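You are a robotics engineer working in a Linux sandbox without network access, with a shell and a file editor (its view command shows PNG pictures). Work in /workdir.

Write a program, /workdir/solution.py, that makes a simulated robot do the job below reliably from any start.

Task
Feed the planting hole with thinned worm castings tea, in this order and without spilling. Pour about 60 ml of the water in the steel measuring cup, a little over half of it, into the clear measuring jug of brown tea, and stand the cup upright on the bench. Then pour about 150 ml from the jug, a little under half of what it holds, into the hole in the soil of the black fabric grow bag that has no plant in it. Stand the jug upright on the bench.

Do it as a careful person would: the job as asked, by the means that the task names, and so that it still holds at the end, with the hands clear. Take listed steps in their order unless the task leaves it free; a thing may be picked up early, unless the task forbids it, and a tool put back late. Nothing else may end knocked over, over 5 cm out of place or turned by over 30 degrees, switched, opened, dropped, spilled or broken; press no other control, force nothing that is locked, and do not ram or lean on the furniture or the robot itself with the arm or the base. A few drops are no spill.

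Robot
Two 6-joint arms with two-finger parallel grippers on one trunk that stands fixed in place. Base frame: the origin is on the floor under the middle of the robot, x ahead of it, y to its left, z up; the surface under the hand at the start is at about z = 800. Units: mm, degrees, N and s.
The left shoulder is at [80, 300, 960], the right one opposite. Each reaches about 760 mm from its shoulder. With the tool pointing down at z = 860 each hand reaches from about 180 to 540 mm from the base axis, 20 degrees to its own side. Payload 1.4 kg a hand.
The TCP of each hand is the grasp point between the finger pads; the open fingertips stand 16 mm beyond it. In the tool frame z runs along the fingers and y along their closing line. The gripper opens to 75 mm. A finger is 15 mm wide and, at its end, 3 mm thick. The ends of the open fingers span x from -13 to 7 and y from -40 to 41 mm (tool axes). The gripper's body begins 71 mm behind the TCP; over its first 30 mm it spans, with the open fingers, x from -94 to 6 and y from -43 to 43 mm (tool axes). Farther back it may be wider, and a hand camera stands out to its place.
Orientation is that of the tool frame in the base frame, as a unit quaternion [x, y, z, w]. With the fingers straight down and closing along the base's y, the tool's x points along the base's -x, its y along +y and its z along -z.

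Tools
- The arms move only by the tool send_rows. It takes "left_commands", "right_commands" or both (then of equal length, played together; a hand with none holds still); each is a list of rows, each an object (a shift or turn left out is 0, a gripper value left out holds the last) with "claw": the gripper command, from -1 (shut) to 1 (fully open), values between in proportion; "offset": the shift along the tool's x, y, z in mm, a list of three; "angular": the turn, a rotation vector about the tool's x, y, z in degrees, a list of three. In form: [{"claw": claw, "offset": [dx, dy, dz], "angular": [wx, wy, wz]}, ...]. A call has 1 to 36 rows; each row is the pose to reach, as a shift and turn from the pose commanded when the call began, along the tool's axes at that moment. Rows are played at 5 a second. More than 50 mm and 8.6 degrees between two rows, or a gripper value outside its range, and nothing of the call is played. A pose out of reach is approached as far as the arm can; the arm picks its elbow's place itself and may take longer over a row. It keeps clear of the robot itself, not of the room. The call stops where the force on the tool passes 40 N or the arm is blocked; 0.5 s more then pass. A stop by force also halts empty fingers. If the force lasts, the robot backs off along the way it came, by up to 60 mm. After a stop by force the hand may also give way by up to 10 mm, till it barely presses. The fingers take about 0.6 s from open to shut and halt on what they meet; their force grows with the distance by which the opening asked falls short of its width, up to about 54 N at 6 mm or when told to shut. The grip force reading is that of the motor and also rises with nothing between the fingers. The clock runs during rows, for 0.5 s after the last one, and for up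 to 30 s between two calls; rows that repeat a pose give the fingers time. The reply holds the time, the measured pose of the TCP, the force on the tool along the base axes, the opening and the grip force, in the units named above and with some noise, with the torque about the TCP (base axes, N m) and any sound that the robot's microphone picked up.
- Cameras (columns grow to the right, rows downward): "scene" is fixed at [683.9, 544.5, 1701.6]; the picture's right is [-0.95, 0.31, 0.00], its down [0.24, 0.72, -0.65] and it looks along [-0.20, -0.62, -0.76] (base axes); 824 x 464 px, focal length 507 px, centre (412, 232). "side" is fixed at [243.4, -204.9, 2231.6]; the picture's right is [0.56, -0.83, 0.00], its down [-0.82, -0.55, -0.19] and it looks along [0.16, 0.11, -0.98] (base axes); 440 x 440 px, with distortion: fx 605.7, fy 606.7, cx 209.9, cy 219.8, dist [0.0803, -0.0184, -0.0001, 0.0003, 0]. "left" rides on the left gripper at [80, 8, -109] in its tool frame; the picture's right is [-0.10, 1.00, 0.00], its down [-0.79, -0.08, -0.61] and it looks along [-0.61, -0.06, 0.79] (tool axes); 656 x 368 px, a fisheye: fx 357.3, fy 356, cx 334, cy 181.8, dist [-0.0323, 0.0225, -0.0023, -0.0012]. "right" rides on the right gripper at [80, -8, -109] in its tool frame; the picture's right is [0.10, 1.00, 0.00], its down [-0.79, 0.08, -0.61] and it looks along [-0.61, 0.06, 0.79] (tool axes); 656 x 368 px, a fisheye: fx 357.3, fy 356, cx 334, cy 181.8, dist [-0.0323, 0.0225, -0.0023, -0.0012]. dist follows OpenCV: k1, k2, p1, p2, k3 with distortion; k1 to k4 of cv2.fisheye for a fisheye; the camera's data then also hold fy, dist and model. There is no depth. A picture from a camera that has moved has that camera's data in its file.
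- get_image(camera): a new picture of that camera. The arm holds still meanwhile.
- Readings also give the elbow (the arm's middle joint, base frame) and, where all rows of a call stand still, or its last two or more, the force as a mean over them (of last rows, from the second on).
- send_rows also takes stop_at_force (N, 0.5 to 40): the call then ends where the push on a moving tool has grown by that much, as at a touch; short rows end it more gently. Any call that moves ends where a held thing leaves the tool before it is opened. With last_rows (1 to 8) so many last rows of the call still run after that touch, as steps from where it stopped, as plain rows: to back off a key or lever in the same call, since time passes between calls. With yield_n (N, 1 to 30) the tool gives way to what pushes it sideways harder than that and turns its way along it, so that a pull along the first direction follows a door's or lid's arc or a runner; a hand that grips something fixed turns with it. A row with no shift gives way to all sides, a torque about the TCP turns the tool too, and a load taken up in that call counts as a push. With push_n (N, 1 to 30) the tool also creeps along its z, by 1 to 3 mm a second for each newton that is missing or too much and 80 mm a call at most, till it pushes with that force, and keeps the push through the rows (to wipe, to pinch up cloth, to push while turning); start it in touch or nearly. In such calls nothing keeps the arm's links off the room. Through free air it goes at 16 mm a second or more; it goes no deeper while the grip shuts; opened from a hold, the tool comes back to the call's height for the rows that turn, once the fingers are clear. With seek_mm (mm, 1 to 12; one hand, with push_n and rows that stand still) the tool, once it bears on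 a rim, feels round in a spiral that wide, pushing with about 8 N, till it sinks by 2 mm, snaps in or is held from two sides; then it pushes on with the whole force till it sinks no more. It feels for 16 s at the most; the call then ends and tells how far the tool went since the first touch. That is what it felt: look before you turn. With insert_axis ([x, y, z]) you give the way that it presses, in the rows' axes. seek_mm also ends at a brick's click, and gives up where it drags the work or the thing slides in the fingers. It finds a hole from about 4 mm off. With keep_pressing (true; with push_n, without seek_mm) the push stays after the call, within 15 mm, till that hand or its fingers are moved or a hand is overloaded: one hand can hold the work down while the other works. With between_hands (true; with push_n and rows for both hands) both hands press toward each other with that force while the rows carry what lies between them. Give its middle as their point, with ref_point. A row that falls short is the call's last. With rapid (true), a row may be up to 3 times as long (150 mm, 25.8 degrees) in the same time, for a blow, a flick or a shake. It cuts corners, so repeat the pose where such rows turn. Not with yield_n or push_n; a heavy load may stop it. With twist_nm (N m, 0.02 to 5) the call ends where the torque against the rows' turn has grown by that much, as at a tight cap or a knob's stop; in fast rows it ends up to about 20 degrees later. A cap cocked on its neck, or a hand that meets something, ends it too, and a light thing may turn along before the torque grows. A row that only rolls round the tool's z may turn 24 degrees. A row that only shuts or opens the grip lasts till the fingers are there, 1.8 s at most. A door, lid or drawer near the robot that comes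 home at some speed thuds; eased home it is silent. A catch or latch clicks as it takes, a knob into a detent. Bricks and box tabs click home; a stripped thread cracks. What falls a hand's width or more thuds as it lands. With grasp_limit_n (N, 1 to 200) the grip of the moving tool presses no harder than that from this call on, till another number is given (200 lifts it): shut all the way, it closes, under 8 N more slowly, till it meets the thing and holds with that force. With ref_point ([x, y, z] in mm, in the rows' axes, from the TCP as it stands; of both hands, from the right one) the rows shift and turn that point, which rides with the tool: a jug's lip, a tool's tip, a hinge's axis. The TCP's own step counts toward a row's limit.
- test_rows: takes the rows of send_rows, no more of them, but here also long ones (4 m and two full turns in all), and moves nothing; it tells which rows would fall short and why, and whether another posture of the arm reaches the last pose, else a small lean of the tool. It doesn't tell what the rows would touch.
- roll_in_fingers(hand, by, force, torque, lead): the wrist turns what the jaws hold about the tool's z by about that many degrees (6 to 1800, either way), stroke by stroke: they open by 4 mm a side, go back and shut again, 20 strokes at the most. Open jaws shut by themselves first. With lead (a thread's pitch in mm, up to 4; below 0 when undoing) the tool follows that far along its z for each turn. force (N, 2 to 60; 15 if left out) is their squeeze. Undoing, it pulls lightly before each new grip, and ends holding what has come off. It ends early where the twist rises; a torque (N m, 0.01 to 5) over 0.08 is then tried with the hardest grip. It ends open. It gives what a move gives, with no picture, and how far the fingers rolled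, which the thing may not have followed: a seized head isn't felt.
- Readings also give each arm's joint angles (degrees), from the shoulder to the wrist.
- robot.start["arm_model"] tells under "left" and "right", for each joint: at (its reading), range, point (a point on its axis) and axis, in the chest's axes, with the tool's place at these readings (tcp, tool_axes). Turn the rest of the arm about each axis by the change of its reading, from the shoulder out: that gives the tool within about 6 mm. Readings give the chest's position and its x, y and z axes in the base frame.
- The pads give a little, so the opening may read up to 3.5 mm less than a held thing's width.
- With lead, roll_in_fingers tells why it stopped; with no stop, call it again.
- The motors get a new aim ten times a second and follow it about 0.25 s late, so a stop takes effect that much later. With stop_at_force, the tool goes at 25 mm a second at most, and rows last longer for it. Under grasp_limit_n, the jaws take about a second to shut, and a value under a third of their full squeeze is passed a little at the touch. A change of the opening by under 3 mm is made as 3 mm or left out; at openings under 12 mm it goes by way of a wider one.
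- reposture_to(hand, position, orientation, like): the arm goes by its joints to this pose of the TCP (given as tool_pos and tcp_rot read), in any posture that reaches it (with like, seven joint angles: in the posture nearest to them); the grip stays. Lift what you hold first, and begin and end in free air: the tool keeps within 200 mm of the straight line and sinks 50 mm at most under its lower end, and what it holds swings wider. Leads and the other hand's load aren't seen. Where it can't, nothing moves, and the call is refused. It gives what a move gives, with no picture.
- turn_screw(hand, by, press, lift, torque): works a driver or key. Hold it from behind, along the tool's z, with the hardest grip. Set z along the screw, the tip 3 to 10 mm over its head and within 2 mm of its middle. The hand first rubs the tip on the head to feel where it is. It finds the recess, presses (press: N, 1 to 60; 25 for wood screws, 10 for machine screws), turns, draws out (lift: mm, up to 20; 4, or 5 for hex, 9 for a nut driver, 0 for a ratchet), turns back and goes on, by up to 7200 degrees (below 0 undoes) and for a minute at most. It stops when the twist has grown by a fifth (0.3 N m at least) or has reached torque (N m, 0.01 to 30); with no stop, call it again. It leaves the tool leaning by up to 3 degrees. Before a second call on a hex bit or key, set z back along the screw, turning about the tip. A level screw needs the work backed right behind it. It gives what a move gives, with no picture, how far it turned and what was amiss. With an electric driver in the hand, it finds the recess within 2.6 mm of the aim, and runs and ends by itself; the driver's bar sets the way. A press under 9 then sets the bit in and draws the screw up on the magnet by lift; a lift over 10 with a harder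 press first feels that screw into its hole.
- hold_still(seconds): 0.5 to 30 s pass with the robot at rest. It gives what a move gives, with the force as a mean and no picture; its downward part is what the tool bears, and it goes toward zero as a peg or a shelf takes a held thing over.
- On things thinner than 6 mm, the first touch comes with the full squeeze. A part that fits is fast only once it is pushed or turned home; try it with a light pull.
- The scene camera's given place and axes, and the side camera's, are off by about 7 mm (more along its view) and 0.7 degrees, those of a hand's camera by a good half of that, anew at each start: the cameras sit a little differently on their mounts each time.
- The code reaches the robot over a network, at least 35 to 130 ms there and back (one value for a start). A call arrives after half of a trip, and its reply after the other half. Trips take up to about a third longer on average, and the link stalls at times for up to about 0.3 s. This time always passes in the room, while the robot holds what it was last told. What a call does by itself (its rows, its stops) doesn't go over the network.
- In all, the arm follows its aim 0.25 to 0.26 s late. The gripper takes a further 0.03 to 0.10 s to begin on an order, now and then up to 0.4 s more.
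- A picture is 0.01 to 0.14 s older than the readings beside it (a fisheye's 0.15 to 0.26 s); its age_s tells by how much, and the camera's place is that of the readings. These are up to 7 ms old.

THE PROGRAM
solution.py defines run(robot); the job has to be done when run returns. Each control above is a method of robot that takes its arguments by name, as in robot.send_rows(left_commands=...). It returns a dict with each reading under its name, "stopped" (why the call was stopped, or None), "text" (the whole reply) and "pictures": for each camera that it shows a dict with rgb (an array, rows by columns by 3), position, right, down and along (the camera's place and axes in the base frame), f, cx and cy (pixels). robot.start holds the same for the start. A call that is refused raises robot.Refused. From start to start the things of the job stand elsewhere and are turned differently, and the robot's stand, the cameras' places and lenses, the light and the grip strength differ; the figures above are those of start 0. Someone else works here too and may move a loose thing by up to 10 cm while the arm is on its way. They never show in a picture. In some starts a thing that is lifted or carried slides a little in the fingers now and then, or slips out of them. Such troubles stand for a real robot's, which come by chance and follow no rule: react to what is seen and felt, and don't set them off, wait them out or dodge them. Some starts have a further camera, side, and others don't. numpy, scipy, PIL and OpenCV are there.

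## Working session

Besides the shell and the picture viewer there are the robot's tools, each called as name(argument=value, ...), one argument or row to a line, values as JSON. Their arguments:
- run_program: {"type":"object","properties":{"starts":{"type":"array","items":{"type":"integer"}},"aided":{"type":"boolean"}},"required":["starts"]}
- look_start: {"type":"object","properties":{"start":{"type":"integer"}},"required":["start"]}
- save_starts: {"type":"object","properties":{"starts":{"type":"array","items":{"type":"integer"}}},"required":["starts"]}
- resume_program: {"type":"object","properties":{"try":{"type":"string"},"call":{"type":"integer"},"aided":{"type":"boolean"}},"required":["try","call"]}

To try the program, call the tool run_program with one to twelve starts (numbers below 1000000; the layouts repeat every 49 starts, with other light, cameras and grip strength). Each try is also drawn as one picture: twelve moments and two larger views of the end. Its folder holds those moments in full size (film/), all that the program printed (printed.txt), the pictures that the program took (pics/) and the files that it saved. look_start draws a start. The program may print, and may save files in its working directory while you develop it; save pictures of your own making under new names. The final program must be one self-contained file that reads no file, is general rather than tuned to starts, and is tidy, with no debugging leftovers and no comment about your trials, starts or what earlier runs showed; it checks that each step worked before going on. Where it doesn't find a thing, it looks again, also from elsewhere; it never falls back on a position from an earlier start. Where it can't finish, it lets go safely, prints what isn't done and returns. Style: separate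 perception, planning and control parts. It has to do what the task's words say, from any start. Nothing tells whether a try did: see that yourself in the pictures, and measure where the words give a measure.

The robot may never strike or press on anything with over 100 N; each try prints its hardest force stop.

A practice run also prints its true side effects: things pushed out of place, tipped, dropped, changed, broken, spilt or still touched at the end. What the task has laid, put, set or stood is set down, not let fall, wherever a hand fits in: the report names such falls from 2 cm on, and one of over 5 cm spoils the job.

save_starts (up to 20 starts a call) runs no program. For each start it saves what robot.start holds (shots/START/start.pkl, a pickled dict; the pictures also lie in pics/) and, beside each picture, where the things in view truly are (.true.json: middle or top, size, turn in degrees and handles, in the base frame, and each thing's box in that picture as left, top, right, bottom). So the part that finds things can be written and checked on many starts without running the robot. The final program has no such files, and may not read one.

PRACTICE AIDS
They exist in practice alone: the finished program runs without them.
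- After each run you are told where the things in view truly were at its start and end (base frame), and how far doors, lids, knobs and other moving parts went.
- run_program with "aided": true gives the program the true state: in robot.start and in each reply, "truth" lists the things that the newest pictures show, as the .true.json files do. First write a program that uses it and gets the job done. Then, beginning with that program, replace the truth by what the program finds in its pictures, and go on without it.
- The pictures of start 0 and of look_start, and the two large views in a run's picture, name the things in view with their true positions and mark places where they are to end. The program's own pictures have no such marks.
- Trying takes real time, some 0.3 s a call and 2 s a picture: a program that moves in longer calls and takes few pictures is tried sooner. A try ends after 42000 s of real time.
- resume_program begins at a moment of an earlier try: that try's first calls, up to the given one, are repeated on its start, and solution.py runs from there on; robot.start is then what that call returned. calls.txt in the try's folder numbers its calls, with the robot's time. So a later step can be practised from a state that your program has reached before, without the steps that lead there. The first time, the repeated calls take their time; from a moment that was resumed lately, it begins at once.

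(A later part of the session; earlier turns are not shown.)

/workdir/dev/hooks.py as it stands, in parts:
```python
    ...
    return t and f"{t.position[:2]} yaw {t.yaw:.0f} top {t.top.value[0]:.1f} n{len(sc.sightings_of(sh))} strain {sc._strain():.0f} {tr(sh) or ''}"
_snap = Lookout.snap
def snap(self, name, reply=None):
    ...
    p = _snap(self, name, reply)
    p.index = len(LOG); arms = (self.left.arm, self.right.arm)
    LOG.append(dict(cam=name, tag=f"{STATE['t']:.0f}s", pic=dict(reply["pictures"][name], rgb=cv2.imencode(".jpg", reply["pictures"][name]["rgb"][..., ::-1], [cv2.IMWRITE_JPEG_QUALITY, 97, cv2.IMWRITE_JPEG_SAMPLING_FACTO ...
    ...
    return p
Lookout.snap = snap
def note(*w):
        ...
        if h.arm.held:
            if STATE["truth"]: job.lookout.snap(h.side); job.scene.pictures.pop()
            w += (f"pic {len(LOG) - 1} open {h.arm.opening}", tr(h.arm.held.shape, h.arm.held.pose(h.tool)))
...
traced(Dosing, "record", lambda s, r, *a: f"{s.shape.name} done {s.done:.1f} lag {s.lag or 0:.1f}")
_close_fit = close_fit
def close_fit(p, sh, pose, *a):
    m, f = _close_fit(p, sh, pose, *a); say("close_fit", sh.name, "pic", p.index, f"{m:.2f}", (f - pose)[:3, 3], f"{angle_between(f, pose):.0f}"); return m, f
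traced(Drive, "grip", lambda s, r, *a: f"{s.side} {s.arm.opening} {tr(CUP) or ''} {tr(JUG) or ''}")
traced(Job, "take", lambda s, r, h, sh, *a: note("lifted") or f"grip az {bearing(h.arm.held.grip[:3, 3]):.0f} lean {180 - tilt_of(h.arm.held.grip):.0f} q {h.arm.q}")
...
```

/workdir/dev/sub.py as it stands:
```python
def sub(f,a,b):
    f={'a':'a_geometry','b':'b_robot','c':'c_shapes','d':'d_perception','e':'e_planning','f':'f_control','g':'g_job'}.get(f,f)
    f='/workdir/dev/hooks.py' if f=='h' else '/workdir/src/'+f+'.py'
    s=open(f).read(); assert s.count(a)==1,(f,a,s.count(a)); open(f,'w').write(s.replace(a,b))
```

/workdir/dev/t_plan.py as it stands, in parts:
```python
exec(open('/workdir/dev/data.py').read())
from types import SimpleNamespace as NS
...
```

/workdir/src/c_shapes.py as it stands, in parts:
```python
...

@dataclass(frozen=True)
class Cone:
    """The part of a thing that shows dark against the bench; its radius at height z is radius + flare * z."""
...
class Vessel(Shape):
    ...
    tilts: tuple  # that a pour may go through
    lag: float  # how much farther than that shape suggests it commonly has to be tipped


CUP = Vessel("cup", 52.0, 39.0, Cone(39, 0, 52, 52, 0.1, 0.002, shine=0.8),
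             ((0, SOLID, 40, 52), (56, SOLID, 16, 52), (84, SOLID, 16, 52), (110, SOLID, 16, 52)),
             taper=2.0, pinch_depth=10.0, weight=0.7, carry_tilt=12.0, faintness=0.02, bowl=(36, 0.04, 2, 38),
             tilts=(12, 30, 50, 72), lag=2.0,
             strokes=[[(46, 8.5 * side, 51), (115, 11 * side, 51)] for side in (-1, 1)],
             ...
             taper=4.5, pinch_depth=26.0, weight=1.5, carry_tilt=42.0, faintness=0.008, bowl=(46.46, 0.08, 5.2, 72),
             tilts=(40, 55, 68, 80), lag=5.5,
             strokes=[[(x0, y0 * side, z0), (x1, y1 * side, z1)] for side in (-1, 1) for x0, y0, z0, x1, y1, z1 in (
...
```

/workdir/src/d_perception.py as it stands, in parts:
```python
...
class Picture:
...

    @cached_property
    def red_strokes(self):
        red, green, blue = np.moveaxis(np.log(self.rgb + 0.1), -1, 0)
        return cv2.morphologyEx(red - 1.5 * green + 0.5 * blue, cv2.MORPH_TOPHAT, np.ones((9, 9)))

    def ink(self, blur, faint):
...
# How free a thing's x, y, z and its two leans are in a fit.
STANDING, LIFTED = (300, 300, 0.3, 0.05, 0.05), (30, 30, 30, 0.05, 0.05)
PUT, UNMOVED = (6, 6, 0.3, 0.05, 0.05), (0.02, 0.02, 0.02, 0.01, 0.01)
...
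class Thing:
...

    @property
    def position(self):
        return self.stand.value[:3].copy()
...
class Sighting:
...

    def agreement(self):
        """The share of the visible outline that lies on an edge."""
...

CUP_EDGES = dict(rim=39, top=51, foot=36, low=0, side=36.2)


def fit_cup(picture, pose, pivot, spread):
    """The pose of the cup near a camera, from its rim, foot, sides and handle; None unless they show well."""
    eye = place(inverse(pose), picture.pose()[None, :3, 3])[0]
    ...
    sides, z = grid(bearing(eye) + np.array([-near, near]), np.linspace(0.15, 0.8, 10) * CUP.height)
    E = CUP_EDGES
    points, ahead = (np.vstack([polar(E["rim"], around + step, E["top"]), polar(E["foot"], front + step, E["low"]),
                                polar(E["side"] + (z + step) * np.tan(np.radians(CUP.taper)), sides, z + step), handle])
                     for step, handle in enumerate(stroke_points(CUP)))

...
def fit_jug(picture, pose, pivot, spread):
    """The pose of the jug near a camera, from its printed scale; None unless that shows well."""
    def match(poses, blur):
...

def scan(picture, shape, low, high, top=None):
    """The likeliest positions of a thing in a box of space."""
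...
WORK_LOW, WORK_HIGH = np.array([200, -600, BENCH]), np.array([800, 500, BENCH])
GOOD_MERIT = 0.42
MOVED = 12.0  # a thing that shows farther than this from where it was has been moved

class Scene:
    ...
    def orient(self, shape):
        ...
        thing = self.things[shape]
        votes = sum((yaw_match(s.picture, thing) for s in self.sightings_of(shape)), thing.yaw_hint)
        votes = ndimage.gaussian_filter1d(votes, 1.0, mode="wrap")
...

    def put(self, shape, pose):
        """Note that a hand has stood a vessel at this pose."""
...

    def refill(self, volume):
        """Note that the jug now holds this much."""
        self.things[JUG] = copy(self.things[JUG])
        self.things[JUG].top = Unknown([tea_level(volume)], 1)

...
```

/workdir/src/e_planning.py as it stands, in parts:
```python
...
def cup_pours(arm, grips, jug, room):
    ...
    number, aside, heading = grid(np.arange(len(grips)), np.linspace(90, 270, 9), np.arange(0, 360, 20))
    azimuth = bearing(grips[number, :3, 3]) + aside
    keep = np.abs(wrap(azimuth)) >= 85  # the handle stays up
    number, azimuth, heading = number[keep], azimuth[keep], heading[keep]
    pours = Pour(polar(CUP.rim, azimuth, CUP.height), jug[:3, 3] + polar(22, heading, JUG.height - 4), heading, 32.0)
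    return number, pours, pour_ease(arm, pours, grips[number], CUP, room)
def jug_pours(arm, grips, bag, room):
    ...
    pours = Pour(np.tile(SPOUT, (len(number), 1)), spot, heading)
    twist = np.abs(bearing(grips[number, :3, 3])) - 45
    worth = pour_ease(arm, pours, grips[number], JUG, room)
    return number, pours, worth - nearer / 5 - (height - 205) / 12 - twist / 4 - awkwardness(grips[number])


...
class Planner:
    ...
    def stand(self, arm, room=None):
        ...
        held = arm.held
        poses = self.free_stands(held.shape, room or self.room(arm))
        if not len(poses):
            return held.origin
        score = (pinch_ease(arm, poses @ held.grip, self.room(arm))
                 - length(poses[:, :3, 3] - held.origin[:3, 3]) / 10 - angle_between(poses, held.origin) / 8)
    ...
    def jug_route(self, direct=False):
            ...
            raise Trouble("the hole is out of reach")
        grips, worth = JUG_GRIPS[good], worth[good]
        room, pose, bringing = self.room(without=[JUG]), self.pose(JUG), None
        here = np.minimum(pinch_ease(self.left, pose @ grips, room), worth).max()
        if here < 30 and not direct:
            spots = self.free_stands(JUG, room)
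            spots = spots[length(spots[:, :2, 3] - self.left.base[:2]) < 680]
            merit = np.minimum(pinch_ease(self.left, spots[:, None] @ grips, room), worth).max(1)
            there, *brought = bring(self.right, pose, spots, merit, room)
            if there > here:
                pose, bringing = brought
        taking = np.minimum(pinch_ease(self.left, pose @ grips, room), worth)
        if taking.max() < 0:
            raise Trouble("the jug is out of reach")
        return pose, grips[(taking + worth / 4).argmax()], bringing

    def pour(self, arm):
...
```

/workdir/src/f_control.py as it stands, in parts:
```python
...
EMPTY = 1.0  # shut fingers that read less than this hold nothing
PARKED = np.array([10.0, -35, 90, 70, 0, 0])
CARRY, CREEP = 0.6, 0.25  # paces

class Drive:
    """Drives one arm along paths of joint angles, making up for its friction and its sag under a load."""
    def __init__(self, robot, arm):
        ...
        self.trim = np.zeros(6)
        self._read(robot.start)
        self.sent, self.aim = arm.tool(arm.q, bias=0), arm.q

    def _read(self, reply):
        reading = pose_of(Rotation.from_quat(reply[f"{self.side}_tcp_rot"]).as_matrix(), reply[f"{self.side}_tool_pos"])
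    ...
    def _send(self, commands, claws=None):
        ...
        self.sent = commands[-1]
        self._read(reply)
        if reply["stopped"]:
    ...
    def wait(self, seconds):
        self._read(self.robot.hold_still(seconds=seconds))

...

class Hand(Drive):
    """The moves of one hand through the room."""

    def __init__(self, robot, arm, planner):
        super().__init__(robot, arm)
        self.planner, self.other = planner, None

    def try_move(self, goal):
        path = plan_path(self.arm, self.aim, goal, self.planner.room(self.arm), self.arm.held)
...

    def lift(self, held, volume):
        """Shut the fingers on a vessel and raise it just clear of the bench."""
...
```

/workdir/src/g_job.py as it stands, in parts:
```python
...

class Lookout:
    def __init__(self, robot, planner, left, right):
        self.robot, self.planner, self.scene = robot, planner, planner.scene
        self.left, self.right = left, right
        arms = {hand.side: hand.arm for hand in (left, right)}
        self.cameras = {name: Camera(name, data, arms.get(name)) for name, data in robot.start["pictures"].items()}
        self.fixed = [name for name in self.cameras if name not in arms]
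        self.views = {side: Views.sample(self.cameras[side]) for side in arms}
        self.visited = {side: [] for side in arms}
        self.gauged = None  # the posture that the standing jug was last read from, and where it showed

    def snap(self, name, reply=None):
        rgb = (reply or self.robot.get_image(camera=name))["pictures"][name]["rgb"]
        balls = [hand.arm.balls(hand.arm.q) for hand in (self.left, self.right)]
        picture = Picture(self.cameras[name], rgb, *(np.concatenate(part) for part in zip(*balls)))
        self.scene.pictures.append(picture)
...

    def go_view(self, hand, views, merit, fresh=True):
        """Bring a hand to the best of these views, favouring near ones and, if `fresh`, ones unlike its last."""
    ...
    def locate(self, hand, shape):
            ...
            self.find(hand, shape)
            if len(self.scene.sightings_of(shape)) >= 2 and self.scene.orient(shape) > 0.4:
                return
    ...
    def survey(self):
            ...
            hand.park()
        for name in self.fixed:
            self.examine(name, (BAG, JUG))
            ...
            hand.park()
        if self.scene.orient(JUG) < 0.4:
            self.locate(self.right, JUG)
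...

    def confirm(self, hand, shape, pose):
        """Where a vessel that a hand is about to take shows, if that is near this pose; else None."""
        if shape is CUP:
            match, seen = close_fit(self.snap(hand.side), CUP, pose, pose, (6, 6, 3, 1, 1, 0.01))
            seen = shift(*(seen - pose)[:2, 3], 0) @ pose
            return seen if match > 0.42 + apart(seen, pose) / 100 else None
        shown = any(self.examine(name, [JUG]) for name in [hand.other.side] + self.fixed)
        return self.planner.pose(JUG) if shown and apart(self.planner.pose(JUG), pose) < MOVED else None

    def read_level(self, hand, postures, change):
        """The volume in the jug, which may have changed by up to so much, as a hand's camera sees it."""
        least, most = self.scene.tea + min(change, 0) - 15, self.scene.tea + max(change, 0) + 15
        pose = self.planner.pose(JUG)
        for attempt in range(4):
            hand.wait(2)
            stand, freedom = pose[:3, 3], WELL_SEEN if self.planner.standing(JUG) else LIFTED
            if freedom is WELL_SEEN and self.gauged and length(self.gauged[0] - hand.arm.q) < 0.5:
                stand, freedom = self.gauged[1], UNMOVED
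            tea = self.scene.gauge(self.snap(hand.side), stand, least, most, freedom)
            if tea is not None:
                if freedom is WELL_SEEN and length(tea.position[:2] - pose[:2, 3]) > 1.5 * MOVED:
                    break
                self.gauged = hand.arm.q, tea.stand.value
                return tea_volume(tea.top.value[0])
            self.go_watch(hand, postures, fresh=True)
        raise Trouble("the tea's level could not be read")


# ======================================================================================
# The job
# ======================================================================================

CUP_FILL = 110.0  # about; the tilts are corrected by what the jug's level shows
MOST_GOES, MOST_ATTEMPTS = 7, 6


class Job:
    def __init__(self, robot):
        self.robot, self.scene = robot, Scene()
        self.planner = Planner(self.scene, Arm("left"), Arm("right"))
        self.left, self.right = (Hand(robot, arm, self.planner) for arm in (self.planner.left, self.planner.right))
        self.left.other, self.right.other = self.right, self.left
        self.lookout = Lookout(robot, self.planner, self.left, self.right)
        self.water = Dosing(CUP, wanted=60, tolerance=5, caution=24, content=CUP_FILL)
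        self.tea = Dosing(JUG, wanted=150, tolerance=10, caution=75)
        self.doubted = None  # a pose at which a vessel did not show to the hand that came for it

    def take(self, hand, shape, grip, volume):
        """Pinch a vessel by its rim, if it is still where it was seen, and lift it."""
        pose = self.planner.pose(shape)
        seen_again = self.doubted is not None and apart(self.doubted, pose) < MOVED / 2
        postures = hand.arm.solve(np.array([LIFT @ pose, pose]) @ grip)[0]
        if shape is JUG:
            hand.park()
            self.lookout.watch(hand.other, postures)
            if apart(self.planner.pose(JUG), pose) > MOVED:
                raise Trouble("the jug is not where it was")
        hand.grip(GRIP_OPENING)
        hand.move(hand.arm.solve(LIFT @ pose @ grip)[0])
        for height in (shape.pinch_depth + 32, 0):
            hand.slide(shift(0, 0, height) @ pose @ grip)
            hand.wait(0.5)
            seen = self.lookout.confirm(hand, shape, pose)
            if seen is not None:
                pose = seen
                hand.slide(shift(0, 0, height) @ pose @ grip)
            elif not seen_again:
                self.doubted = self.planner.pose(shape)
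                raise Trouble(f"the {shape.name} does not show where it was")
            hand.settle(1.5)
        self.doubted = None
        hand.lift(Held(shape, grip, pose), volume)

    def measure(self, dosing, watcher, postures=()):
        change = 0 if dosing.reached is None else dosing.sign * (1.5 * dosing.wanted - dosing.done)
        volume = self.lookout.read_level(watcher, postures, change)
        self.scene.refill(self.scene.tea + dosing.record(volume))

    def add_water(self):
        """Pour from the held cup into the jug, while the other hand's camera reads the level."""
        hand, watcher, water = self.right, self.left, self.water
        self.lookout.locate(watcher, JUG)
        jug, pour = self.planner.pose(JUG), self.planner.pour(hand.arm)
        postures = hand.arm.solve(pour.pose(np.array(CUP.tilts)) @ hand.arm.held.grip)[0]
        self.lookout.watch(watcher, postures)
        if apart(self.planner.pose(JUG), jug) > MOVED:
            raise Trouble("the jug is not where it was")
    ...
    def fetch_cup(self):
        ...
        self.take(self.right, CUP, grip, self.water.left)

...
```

```bash
cd /workdir && cat > /tmp/p2.py <<'E'
import sys; sys.path.insert(0,'/workdir/dev')
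from sub import sub
def between(f,a,b,new):
    f='/workdir/src/'+f+'.py';s=open(f).read();i=s.index(a);j=s.index(b,i) if b else len(s);open(f,'w').write(s[:i]+new+s[j:])
sub('d','''CUP_EDGES = dict(rim=39, top=51, foot=36, low=0, side=36.2)


''','')
sub('d','''    E = CUP_EDGES
    points, ahead = (np.vstack([polar(E["rim"], around + step, E["top"]), polar(E["foot"], front + step, E["low"]),
                                polar(E["side"] + (z + step) * np.tan(np.radians(CUP.taper)), sides, z + step), handle])
''','''    foot, flare = CUP.bowl[:2]
    points, ahead = (np.vstack([polar(CUP.rim, around + step, CUP.height - 1), polar(foot, front + step, 0),
                                polar(foot + flare * (z + step), sides, z + step), handle])
''')
sub('d','''"""The pose of the cup near a camera, from its rim, foot, sides and handle; None unless they show well."""''','''"""Fit the cup, near a camera, by its rim, foot, sides and handle. Gives how well they show, and the pose."""''')
sub('d','''"""The pose of the jug near a camera, from its printed scale; None unless that shows well."""''','''"""Fit the jug, near a camera, by its printed scale. Gives how well that shows, and the pose."""''')
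sub('d','''def scan(picture''','''def seen_grip(picture, shape, tool, grip):
    """The tool's pose in a held vessel's frame, as the hand's own picture shows it; None if it does not."""
    fit, least = (fit_cup, 0.55) if shape is CUP else (fit_jug, 1.0)
    if shape is JUG and abs(bearing(grip[:3, 3])) > 60:  # the scale is edge on, or under a finger
        return None
    clarity, pose = fit(picture, tool @ inverse(grip), tool, (8, 3, 8, 3, 6, 3, 7))
    return inverse(pose) @ tool if clarity > least else None


def scan(picture''')
sub('d','''    def agreement(self):''','''    @cached_property
    def yaw_votes(self):
        return yaw_match(self.picture, self.thing)

    def agreement(self):''')
sub('d',"sum((yaw_match(s.picture, thing) for s in self.sightings_of(shape)), thing.yaw_hint)","sum((s.yaw_votes for s in self.sightings_of(shape)), thing.yaw_hint)")
between('d_perception','    def put(self','    @property\n    def tea','''    def put(self, shape, pose, gently):
        """Note that a vessel has left a hand at this pose."""
        thing = Thing(shape, (*pose[:2, 3], BENCH), PUT if gently else STANDING, self.things[shape].top)
        thing.yaw = bearing(pose[:3, 0])
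        thing.yaw_hint = gently * 0.4 * np.exp(-0.5 * (wrap(YAWS - thing.yaw) / 12) ** 2)
        self.things[shape] = thing

''')
sub('d','''    def refill(self, volume):
        """Note that the jug now holds this much."""''','''    def refill(self, volume, spread=1):
        """Note that the jug now holds this much, with this doubt (mm) about its level."""''')
sub('d',"Unknown([tea_level(volume)], 1)","Unknown([tea_level(volume)], spread)")
sub('d',"GOOD_MERIT = 0.42\n","GOOD_MERIT, SURE_YAW = 0.42, 0.6\n")
sub('d',"(30, 30, 30, 0.05, 0.05)","(30, 30, 30, 0.3, 0.3)")

# planning
sub('e','''        poses = self.free_stands(held.shape, room or self.room(arm))
        if not len(poses):
            return held.origin
''','''        poses = self.free_stands(held.shape, room or self.room(arm))
        if not len(poses):
            return held.origin
''')
sub('e','''    twist = np.abs(bearing(grips[number, :3, 3])) - 45
    worth = pour_ease(arm, pours, grips[number], JUG, room)
    return number, pours, worth - nearer / 5 - (height - 205) / 12 - twist / 4 - awkwardness(grips[number])
''','''    azimuth = bearing(grips[number, :3, 3])
    worth = pour_ease(arm, pours, grips[number], JUG, room) - nearer / 5 - (height - 205) / 12
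    return number, pours, worth - (np.abs(azimuth) - 45) / 4 - awkwardness(grips[number])
''')
sub('e','''        grips, worth = JUG_GRIPS[good], worth[good]
''','''        grips, worth = JUG_GRIPS[good], worth[good]
        blind = 8 * (grips[:, 1, 3] > 0)  # these grips have the scale on the wall that is far from the camera

        def taking(poses):
            return np.minimum(pinch_ease(self.left, poses @ grips, room), worth) - blind

''')
sub('e',"        here = np.minimum(pinch_ease(self.left, pose @ grips, room), worth).max()\n","        here = taking(pose).max()\n")
sub('e','''            merit = np.minimum(pinch_ease(self.left, spots[:, None] @ grips, room), worth).max(1)
            there, *brought = bring(self.right, pose, spots, merit, room)
''','''            there, *brought = bring(self.right, pose, spots, taking(spots[:, None]).max(1), room)
''')
sub('e','''        taking = np.minimum(pinch_ease(self.left, pose @ grips, room), worth)
        if taking.max() < 0:
            raise Trouble("the jug is out of reach")
        return pose, grips[(taking + worth / 4).argmax()], bringing
''','''        if (taking(pose) + blind).max() < 0:
            raise Trouble("the jug is out of reach")
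        return pose, grips[(taking(pose) + worth / 4).argmax()], bringing
''')
between('e_planning','@dataclass\nclass Dosing',None,'''CUP_FILL = 110.0  # about; the tilts are corrected by what the jug's level shows


@dataclass
class Dosing:
    """The progress of pouring an amount in a few goes, each of which is measured by the level in the jug."""
    shape: Vessel
    wanted: float
    tolerance: float
    caution: float  # the first go with a new grip aims this much short
    start: float = None  # what the jug held before the first go
    done: float = 0.0
    zero: float = None  # the reading that stands for nothing poured
    lag: float = None  # how much farther than its shape suggests the vessel has to be tipped in this grip
    reached: float = None  # the tilt of a go that is not measured yet

    @property
    def sign(self):
        return -1 if self.shape is JUG else 1

    @property
    def finished(self):
        return self.done > self.wanted - self.tolerance

    @property
    def content(self):
        return (self.start if self.shape is JUG else CUP_FILL) - self.done

    def in_jug(self, more=0.0):
        """What the jug holds once so much more has been poured."""
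        return self.start + self.sign * (self.done + more)

    def next_go(self):
        """The tilts at which the flow should begin and end, and the volume that should run."""
        first = self.lag is None
        amount = max(self.wanted - self.done - first * self.caution, 0)
        lag = self.shape.lag if first else self.lag
        return (pouring_tilt(self.shape, self.content) + lag, pouring_tilt(self.shape, self.content - amount) + lag,
                amount)

    def record(self, reading):
        """Take in the volume read in the jug before the first go with a grip, or after a go."""
        if self.reached is None:
            self.zero = reading - self.sign * self.done
        else:
            self.done = self.sign * (reading - self.zero)
            self.lag, self.reached = self.reached - pouring_tilt(self.shape, self.content), None

    def recount(self, volume):
        """Take in what the jug is found to hold when it stands."""
        self.done, self.reached = self.sign * (volume - self.start), None


''')
sub('c',"tilts=(40, 55, 68, 80), lag=5.5,","tilts=(40, 55, 66, 76), lag=3.5, waver=0.0,")
sub('c',"tilts=(12, 30, 50, 72), lag=2.0,","tilts=(12, 30, 50, 72), lag=2.0, waver=4.0,")
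sub('c','''    lag: float  # how much farther than that shape suggests it commonly has to be tipped
''','''    lag: float  # how much farther than that shape suggests it commonly has to be tipped
    waver: float  # a shift or turn in the fingers has to be greater than this to be told from a picture
''')
sub('c',"pinch_depth=10.0","pinch_depth=16.0")

# control
sub('f','''class Hand(Drive):
    """The moves of one hand through the room."""

    def __init__(self, robot, arm, planner):
        super().__init__(robot, arm)
        self.planner, self.other = planner, None
''','''class Hand(Drive):
    """The moves of one hand through the room."""

    def __init__(self, robot, arm, planner, snap):
        super().__init__(robot, arm)
        self.planner, self.snap, self.other = planner, snap, None
        self.firm_opening = self.seen_opening = FULL_OPENING  # when the fingers shut, and when the grip last showed
''')
between('f_control','    def lift(self',None,'''    def see_grip(self):
        """Update how the vessel sits in the fingers, if the hand's camera shows that."""
        held = self.arm.held
        grip = seen_grip(self.snap(self.side), held.shape, self.tool, held.grip)
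        if grip is not None:
            self.seen_opening = self.arm.opening
            if max(angle_between(grip, held.grip), length(grip[:3, 3] - held.grip[:3, 3])) > held.shape.waver:
                held.grip = grip

    def check_grip(self):
        """The fingers come closer together as the curved wall slides towards their tips."""
        self.see_grip()
        if self.arm.opening < 0.6 * self.firm_opening or abs(self.arm.opening - self.seen_opening) > 2 * SLID:
            raise Trouble(f"the {self.arm.held.shape.name} has slid in the fingers")

    def lift(self, held, volume):
        """Shut the fingers on a vessel and raise it just clear of the bench."""
        self.grip(0, rows=12)
        self.arm.held, self.firm_opening, self.seen_opening = held, self.arm.opening, self.arm.opening
        self.slide(LIFT @ held.origin @ held.grip, weight=held.shape.weight + WATER_WEIGHT * volume, seconds=4)
        self.settle()
        self.check_grip()

    def carry(self, pose):
        goal, leeway = self.arm.solve(pose @ self.arm.held.grip)
        if leeway < 0:
            raise Trouble(f"the {self.side} arm cannot reach with the {self.arm.held.shape.name}")
        self.move(goal)

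    def set_down(self, pose):
        """Lower the held vessel onto its place until the bench holds the hand up, and let go."""
        self.carry(LIFT @ pose)
        self.see_grip()
        tool = pose @ self.arm.held.grip
        self.slide(shift(0, 0, 48) @ tool)
        self.settle(1.5)
        for height in range(40, -25, -8):
            self.slide(shift(0, 0, height) @ tool, seconds=0.8)
            if self.tool[2, 3] > tool[2, 3] + height + 7:
                break
        self.slide(shift(0, 0, self.tool[2, 3] - tool[2, 3] - 7) @ tool, weight=0.0, seconds=3)
        self.let_go()

    def let_go(self):
        self.planner.scene.put(self.arm.held.shape, self.arm.held.pose(self.tool), gently=self.holding)
        self.arm.held = None
        self.relax()
        self.grip(GRIP_OPENING, rows=10)
        self.rise(HOVER)

    @property
    def tilt(self):
        return tilt_of(self.arm.held.pose(self.tool))

    def tip(self, pour, end, rate, weight=None):
        """Tip the held vessel about its lip, at `rate` degrees a second."""
        start = tilt_of(self.arm.held.pose(self.arm.tool(self.aim)))
        tools = pour.pose(np.linspace(start, end, 12)) @ self.arm.held.grip
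        self.follow(straight_path(self.arm, tools), CARRY, weight, seconds=max(abs(end - start) / rate, 0.6))

    def dose(self, pour, dosing):
        """Tip the held vessel for one go, and back; the go is cut short if it slides in the fingers."""
        shape = self.arm.held.shape
        begin, end, amount = dosing.next_go()
        self.check_grip()
        try:
            self.tip(pour, begin - 7, 8)
            self.check_grip()
            self.tip(pour, begin - 4, 2)
            self.settle()
            self.planner.scene.refill(dosing.in_jug(amount), spread=6)
            dosing.reached, tilt, opening = begin, end - 1.5, self.arm.opening
            self.tip(pour, tilt, 4, shape.weight + WATER_WEIGHT * (dosing.content - amount))
            for moment in range(10):
                dosing.reached = self.tilt
                if abs(self.arm.opening - opening) > SLID:
                    break
                if 0 < moment < 5 and self.tilt < end - 0.3:
                    tilt += 0.8 * (end - self.tilt)
                    self.tip(pour, tilt, 2)
                self.wait(0.5)
        finally:
            self.tip(pour, shape.tilts[0], 10)


''')
sub('f','''PARKED = ''','''SLID = 0.6  # a change of the opening by more than this tells that the held vessel has moved
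PARKED = ''')
E
python3 /tmp/p2.py; cat dev/t_plan.py
```

```text
exec(open('/workdir/dev/data.py').read())
from types import SimpleNamespace as NS
for s in map(int,sys.argv[1:]):
    st=start(s);arms,cams=rig(st);sc=Scene();T=truth(s)
    sc.things=true_things(T)
    if len(sc.things)<3: print(s,'missing truth');continue
    bx=sc.things[BAG].position[0];by=sc.things[BAG].position[1]
    sc.bare=lambda p:(p[...,0]>bx-250)&(p[...,0]<bx+170)&(p[...,1]>by-680)
    sc.sightings=[NS(thing=sc.things[CUP])]
    L,R=arms['left'],arms['right'];P=Planner(sc,L,R)
    for a in (L,R): a.q=PARKED*[-a.sign,1,1,1,1,1]
    out=[s]
    try:
        t=time.time();b=P.jug_for_cup()
        if b: sc.put(JUG,b[0]);out+=['FIRST',b[0][:2,3].round(),'%.0fs'%(time.time()-t)]
        g=P.cup_grip(P.pose(JUG))[1];c=P.pose(CUP);out+=['cup az %.0f lean %.0f ease %.0f'%(bearing(g[:3,3]),180-tilt_of(g),pinch_ease(R,(c@g)[None],P.room(without=[CUP]))[0])]
        R.q=R.solve(LIFT@c@g)[0];R.held=Held(CUP,g,c);out+=['roll %.0f'%R.q[5]]
        P.pour(R);out+=['pour %.0f'%cup_pours(R,g[None],P.pose(JUG),P.room())[2].max()]
        c2=P.cup_stand();R.held=None;sc.put(CUP,c2);R.q=PARKED*[-1,1,1,1,1,1]
        j=P.pose(JUG);pose,g,b=P.jug_route();room=P.room(without=[JUG])
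        if b is not None: out+=['| bring %.0f %.0f d %.0f lean %.0f'%(*pinch_ease(R,np.array([j,pose])@b,room),apart(j,pose),180-tilt_of(b))]
        out+=['| left az %.0f lean %.0f ease %.0f q3 %.0f'%(bearing(g[:3,3]),180-tilt_of(g),pinch_ease(L,(pose@g)[None],room)[0],L.solve(pose@g)[0][2])]
        L.q=L.solve(LIFT@pose@g)[0];L.held=Held(JUG,g,pose);p=P.pour(L)
        out+=['worth %.0f'%jug_pours(L,g[None],P.pose(BAG),P.room())[2].max(),'head',p.heading,(p.spot-P.pose(BAG)[:3,3]).round()]
    except Trouble as t: out+=[t]
    print(*out,flush=True)
```

```bash
cd /workdir && cat > /tmp/p3.py <<'E'
import sys; sys.path.insert(0,'/workdir/dev')
from sub import sub,between
sub('f','''class Hand(Drive):''','''class Eyes:
    """The robot's cameras."""

    def __init__(self, robot, *arms):
        self.robot, self.arms = robot, {arm.side: arm for arm in arms}
        self.cameras = {name: Camera(name, data, self.arms.get(name)) for name, data in robot.start["pictures"].items()}
        self.fixed = [name for name in self.cameras if name not in self.arms]

    def snap(self, name, reply=None):
        rgb = (reply or self.robot.get_image(camera=name))["pictures"][name]["rgb"]
        balls = [arm.balls(arm.q) for arm in self.arms.values()]
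        return Picture(self.cameras[name], rgb, *(np.concatenate(part) for part in zip(*balls)))


class Hand(Drive):''')
sub('f',"planner, snap):","planner, eyes):")
sub('f',"self.planner, self.snap, self.other = planner, snap, None","self.planner, self.eyes, self.other = planner, eyes, None")
sub('f',"seen_grip(self.snap(self.side)","seen_grip(self.eyes.snap(self.side)")
between('g_job','class Lookout','    def go_view','''class Lookout:
    def __init__(self, eyes, planner, left, right):
        self.eyes, self.planner, self.scene = eyes, planner, planner.scene
        self.left, self.right = left, right
        self.views = {side: Views.sample(eyes.cameras[side]) for side in eyes.arms}
        self.visited = {side: [] for side in eyes.arms}
        self.gauged = None  # the posture that the standing jug was last read from, and where it showed

    def examine(self, name, shapes, reply=None):
        """Take a picture and update these things from it; gives those that it showed."""
        picture = self.eyes.snap(name, reply)
        self.scene.pictures.append(picture)
        return [shape for shape in shapes if self.scene.look_for(picture, shape)]

''')
between('g_job','    def confirm(','# ====','''    def confirm(self, hand, shape, pose):
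        """Where a vessel that a hand is about to take shows, if that is near this pose; else None."""
        if shape is CUP:
            clarity, seen = fit_cup(self.eyes.snap(hand.side), pose, pose, (6, 6, 3, 1, 1, 0, 3))
            if clarity < 0.42 + apart(seen, pose) / 100:
                return None
            return shift(*(seen - pose)[:2, 3] / 2, 0) @ pose
        shown = any(self.examine(name, [JUG]) for name in [hand.other.side] + self.eyes.fixed)
        return self.planner.pose(JUG) if shown and apart(self.planner.pose(JUG), pose) < MOVED else None

    def read_level(self, hand, postures, volumes):
        """The volume in the jug, which is about between these two, as a hand's camera sees it."""
        pose = self.planner.pose(JUG)
        for _ in range(4):
            hand.wait(2)
            stand, freedom = pose[:3, 3], WELL_SEEN if self.planner.standing(JUG) else LIFTED
            if freedom is WELL_SEEN and self.gauged and length(self.gauged[0] - hand.arm.q) < 0.5:
                stand, freedom = self.gauged[1], UNMOVED
            tea = self.scene.gauge(self.eyes.snap(hand.side), stand, min(volumes) - 15, max(volumes) + 15, freedom)
            if tea is not None:
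                if freedom is WELL_SEEN and length(tea.position[:2] - pose[:2, 3]) > 1.5 * MOVED:
                    break
                self.gauged = hand.arm.q, tea.stand.value
                return tea_volume(tea.top.value[0])
            self.go_watch(hand, postures, fresh=True)
        raise Trouble("the tea's level could not be read")

    def take_stock(self):
        """The volume in the standing jug, from a few looks at its side."""
        self.find(self.right, JUG)
        for _ in range(3):
            self.go_watch(self.right, (), fresh=True)
            self.examine(self.right.side, [JUG])
        return self.scene.tea


''')
sub('g',"self.scene.orient(shape) > 0.4","self.scene.orient(shape) > SURE_YAW")
sub('g',"self.scene.orient(JUG) < 0.4","self.scene.orient(JUG) < SURE_YAW")
sub('g','''CUP_FILL = 110.0  # about; the tilts are corrected by what the jug's level shows
MOST_GOES, MOST_ATTEMPTS = 7, 6''','''MOST_GOES, MOST_ATTEMPTS = 7, 8''')
between('g_job','        self.planner = Planner(','        self.doubted = None  #','''        arms = Arm("left"), Arm("right")
        self.planner = Planner(self.scene, *arms)
        for arm in arms:
            read_arm(arm, robot.start)
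        self.eyes = Eyes(robot, *arms)
        self.left, self.right = (Hand(robot, arm, self.planner, self.eyes) for arm in arms)
        self.left.other, self.right.other = self.right, self.left
        self.lookout = Lookout(self.eyes, self.planner, self.left, self.right)
        self.water = Dosing(CUP, wanted=60, tolerance=5, caution=24)
        self.tea = Dosing(JUG, wanted=150, tolerance=10, caution=65)
''')
between('g_job','    def measure(','    def add_water','''    def measure(self, dosing, watcher, postures=()):
        most = 0 if dosing.reached is None else 0.8 * dosing.content
        dosing.record(self.lookout.read_level(watcher, postures, (dosing.in_jug(), dosing.in_jug(most))))
        self.scene.refill(dosing.in_jug())

    def catch_up(self, dosing):
        """Note what the jug holds before a pour, or after a go that was broken off."""
        if dosing.zero is None:
            dosing.start = self.scene.tea
        elif dosing.reached is not None:
            dosing.recount(self.lookout.take_stock())

''')
sub('g',"self.water.left)","self.water.content)")
sub('g','''    def thin_tea(self):
''','''    def thin_tea(self):
        self.catch_up(self.water)
''')
between('g_job','    def pour_tea(','    def free_hands','''    def pour_tea(self):
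        """Pour from the held jug into the hole; between the goes, the level is read over the bare bench."""
        hand, watcher, tea = self.left, self.right, self.tea
        self.catch_up(tea)
        self.lookout.go_watch(watcher, (), fresh=False)
        self.measure(tea, watcher)
        tea.lag = None
        for _ in range(MOST_GOES):
            if tea.finished:
                return
            for name in self.eyes.fixed:
                self.lookout.examine(name, [BAG])
            pour = self.planner.pour(hand.arm)
            hand.carry(pour.pose(JUG.tilts[0]))
            hand.dose(pour, tea)
            hand.check_grip()
            hand.carry(LIFT @ hand.arm.held.origin)
            hand.check_grip()
            hand.slide(LIFT @ hand.arm.held.origin @ hand.arm.held.grip, seconds=1.5)
            self.measure(tea, watcher)
        raise Trouble("too little tea has run")

    def feed_hole(self):
        tea = self.tea
        self.catch_up(tea)
        if not tea.finished:
            self.fetch_jug()
            self.pour_tea()
            self.left.set_down(self.left.arm.held.origin)
            self.left.park()
            self.scene.refill(tea.in_jug(), spread=3)
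            tea.recount(self.lookout.take_stock())
        if tea.done < tea.wanted - 2 * tea.tolerance:
            raise Trouble("too little tea has run")

''')
sub('g',"        for name in self.lookout.fixed:\n            self.lookout.examine(name, (BAG","        for name in self.eyes.fixed:\n            self.lookout.examine(name, (BAG")
sub('g',"        for name in self.fixed:","        for name in self.eyes.fixed:")
# hooks
sub('h',"_snap = Lookout.snap","_snap = Eyes.snap")
sub('h',"arms = (self.left.arm, self.right.arm)","arms = list(self.arms.values())")
sub('h',"Lookout.snap = snap","Eyes.snap = snap")
sub('h',"job.lookout.snap(h.side); job.scene.pictures.pop()","job.eyes.snap(h.side)")
s=open('/workdir/dev/hooks.py').read();i=s.index('_close_fit = ');j=s.index('traced(Drive, "grip"')
s=s[:i]+'''def logged_fit(f, sh):
    def g(p, pose, *a):
        t0 = time.process_time(); m, P = f(p, pose, *a)
        say("fit", sh.name, "pic", p.index, f"{m:.2f}", (P - pose)[:3, 3], f"ang {angle_between(P, pose):.0f} tilt {tilt_of(pose):.1f}>{tilt_of(P):.1f} ({time.process_time() - t0:.1f}s)"); return m, P
    return g
fit_cup, fit_jug = logged_fit(fit_cup, CUP), logged_fit(fit_jug, JUG)
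traced(Dosing, "recount", lambda s, r, v: f"{s.shape.name} {v:.1f} done {s.done:.1f}")
_read_arm = read_arm
def read_arm(arm, reply):
    o = arm.opening; _read_arm(arm, reply)
    if arm.held and abs(o - arm.opening) > 0.35: say("opening", arm.side, o, arm.opening, f"tilt {tilt_of(arm.held.pose(arm.tool(arm.q))):.0f}", traceback.extract_stack()[-6].name)
_slide = Hand.slide
def slide(self, tool, *a, **k):
    _slide(self, tool, *a, **k)
    if k.get("seconds") == 0.8: STATE.setdefault("feel", []).append(round(self.tool[2, 3] - tool[2, 3]))
    elif "feel" in STATE: say("feel", STATE.pop("feel"))
Hand.slide = slide
'''+s[j:]
open('/workdir/dev/hooks.py','w').write(s)
sub('f','''class Drive:''','''def read_arm(arm, reply):
    reading = pose_of(Rotation.from_quat(reply[f"{arm.side}_tcp_rot"]).as_matrix(), reply[f"{arm.side}_tool_pos"])
    arm.q, arm.opening = arm.solve(reading, bias=0)[0], reply[f"{arm.side}_opening"]


class Drive:''')
between('f_control','        self._read(robot.start)','    @property\n    def tool','''        self.sent, self.aim = arm.tool(arm.q, bias=0), arm.q

''')
sub('f',"        self._read(reply)","        read_arm(self.arm, reply)")
sub('f',"self._read(self.robot.hold_still(seconds=seconds))","read_arm(self.arm, self.robot.hold_still(seconds=seconds))")
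E
cat >> dev/sub.py <<'E'
def between(f,a,b,new):
    f='/workdir/src/'+f+'.py';s=open(f).read();i=s.index(a);j=s.index(b,i) if b else len(s);open(f,'w').write(s[:i]+new+s[j:])
E
python3 /tmp/p3.py && dev/build.sh && sed -i 's/sc.put(JUG,b\[0\])/sc.put(JUG,b[0],True)/; s/sc.put(CUP,c2)/sc.put(CUP,c2,True)/' dev/t_plan.py && (OMP_NUM_THREADS=1 python3 dev/t_plan.py $(seq 0 24) >/tmp/a.txt 2>&1 & OMP_NUM_THREADS=1 python3 dev/t_plan.py $(seq 25 48) > /tmp/b.txt 2>&1; wait); cat /tmp/a.txt /tmp/b.txt | sed 's/cup az.*pour/p/; s/ *\[.*\]$//' | awk '{printf "%s%s", $0, (NR%2?"  ##  ":"\n")}' | sed 's/ left//g; s/lean/L/g; s/bring/b/g; s/worth/w/g; s/head/h/g; s/ease/e/g; s/ q3 [0-9]*//g'
```

```text
0 p 28 | b 41 50 d 167 L 45 | az -33 L 55 e 33 w 24 h 105  ##  1 p 42 | b 50 50 d 125 L 35 | az 37 L 45 e 49 w 42 h 255
2 p 40 | b 50 50 d 162 L 35 | az -33 L 55 e 27 w 24 h 90  ##  3 p 27 | b 50 50 d 192 L 45 | az -37 L 45 e 50 w 42 h 90
4 p 42 | b 50 50 d 112 L 35 | az -37 L 45 e 50 w 42 h 90  ##  5 p 41 | b 50 50 d 53 L 25 | az -37 L 45 e 50 w 42 h 135
6 p 35 | b 50 50 d 150 L 45 | az -37 L 45 e 50 w 41 h 90  ##  7 p 42 | b 50 50 d 89 L 35 | az -37 L 45 e 50 w 42 h 105
8 p 42 | b 50 50 d 34 L 35 | az -37 L 45 e 50 w 42 h 135  ##  9 p 23 | b 45 50 d 88 L 45 | az -37 L 45 e 50 w 42 h 120
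10 p 42 | b 50 50 d 125 L 35 | az -37 L 45 e 50 w 42 h 105  ##  11 p 35 | b 46 50 d 146 L 45 | az 33 L 55 e 27 w 21 h 240
12 p 42 | b 50 50 d 164 L 45 | az -37 L 45 e 44 w 41 h 90  ##  13 p 42 | b 50 50 d 68 L 35 | az -37 L 45 e 50 w 42 h 135
14 p 42 | b 50 50 d 118 L 35 | az 37 L 45 e 49 w 42 h 255  ##  15 p 42 | b 50 50 d 47 L 25 | az -37 L 45 e 43 w 42 h 135
16 FIRST  ##  17 p 42 | b 50 50 d 168 L 35 | az 37 L 45 e 36 w 36 h 240
18 p 35 | b 50 50 d 147 L 45 | az -37 L 45 e 47 w 42 h 105  ##  19 p 41 | b 50 50 d 67 L 45 | az -37 L 45 e 50 w 42 h 90
20 p 42 | b 50 50 d 148 L 35 | az -37 L 45 e 50 w 42 h 105  ##  21 p 25 | b 50 50 d 223 L 25 | az -40 L 35 e 50 w 46 h 90
22 p 41 | b 50 50 d 183 L 35 | az -37 L 45 e 46 w 42 h 120  ##  23 p 42 | b 48 50 d 173 L 35 | az -37 L 45 e 50 w 42 h 90
24 p 35 | b 50 50 d 126 L 45 | az -37 L 45 e 37 w 26 h 105  ##  25 p 42 | b 50 50 d 217 L 25 | az -37 L 45 e 42 w 42 h 90
26 p 42 | b 50 50 d 118 L 35 | az -37 L 45 e 50 w 42 h 120  ##  27 p 41 | b 50 50 d 84 L 25 | az -37 L 45 e 50 w 41 h 90
28 p 42 | b 50 50 d 87 L 35 | az -37 L 45 e 50 w 42 h 135  ##  29 p 18 | b 50 50 d 57 L 35 | az -37 L 45 e 50 w 42 h 135
30 p 42 | b 50 50 d 73 L 35 | az 37 L 45 e 45 w 42 h 255  ##  31 p 42 | b 50 50 d 90 L 35 | az -37 L 45 e 43 w 42 h 105
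32 p 40 | b 50 49 d 56 L 35 | az -37 L 45 e 49 w 42 h 135  ##  33 p 42 | b 50 50 d 129 L 45 | az -37 L 45 e 50 w 42 h 135
34 p 42 | b 50 50 d 120 L 35 | az -37 L 45 e 50 w 42 h 105  ##  35 p 42 | b 50 50 d 167 L 35 | az -37 L 45 e 49 w 36 h 105
36 p 42 | b 50 50 d 58 L 35 | az -37 L 45 e 50 w 42 h 135  ##  37 p 18 | b 44 50 d 228 L 45 | az 33 L 55 e 36 w 24 h 240
38 p 42 | b 50 50 d 103 L 25 | az -37 L 45 e 50 w 42 h 90  ##  39 p 42 | b 50 50 d 104 L 35 | az -37 L 45 e 50 w 41 h 90
40 p 41 | b 50 50 d 175 L 45 | az -37 L 45 e 46 w 42 h 120  ##  41 p 42 | b 42 50 d 134 L 45 | az -37 L 45 e 50 w 42 h 90
42 FIRST  ##  43 p 42 | b 50 50 d 54 L 35 | az -37 L 45 e 47 w 42 h 135
44 p 37 | b 50 50 d 150 L 45 | az -37 L 45 e 44 w 41 h 90  ##  45 p 41 | b 50 50 d 142 L 25 | az -37 L 45 e 46 w 42 h 90
46 p 35 | b 50 50 d 156 L 35 | az -37 L 45 e 44 w 41 h 90  ##  47 p 42 | b 50 50 d 63 L 25 | az -37 L 45 e 43 w 42 h 135
48 FIRST  ##  
```

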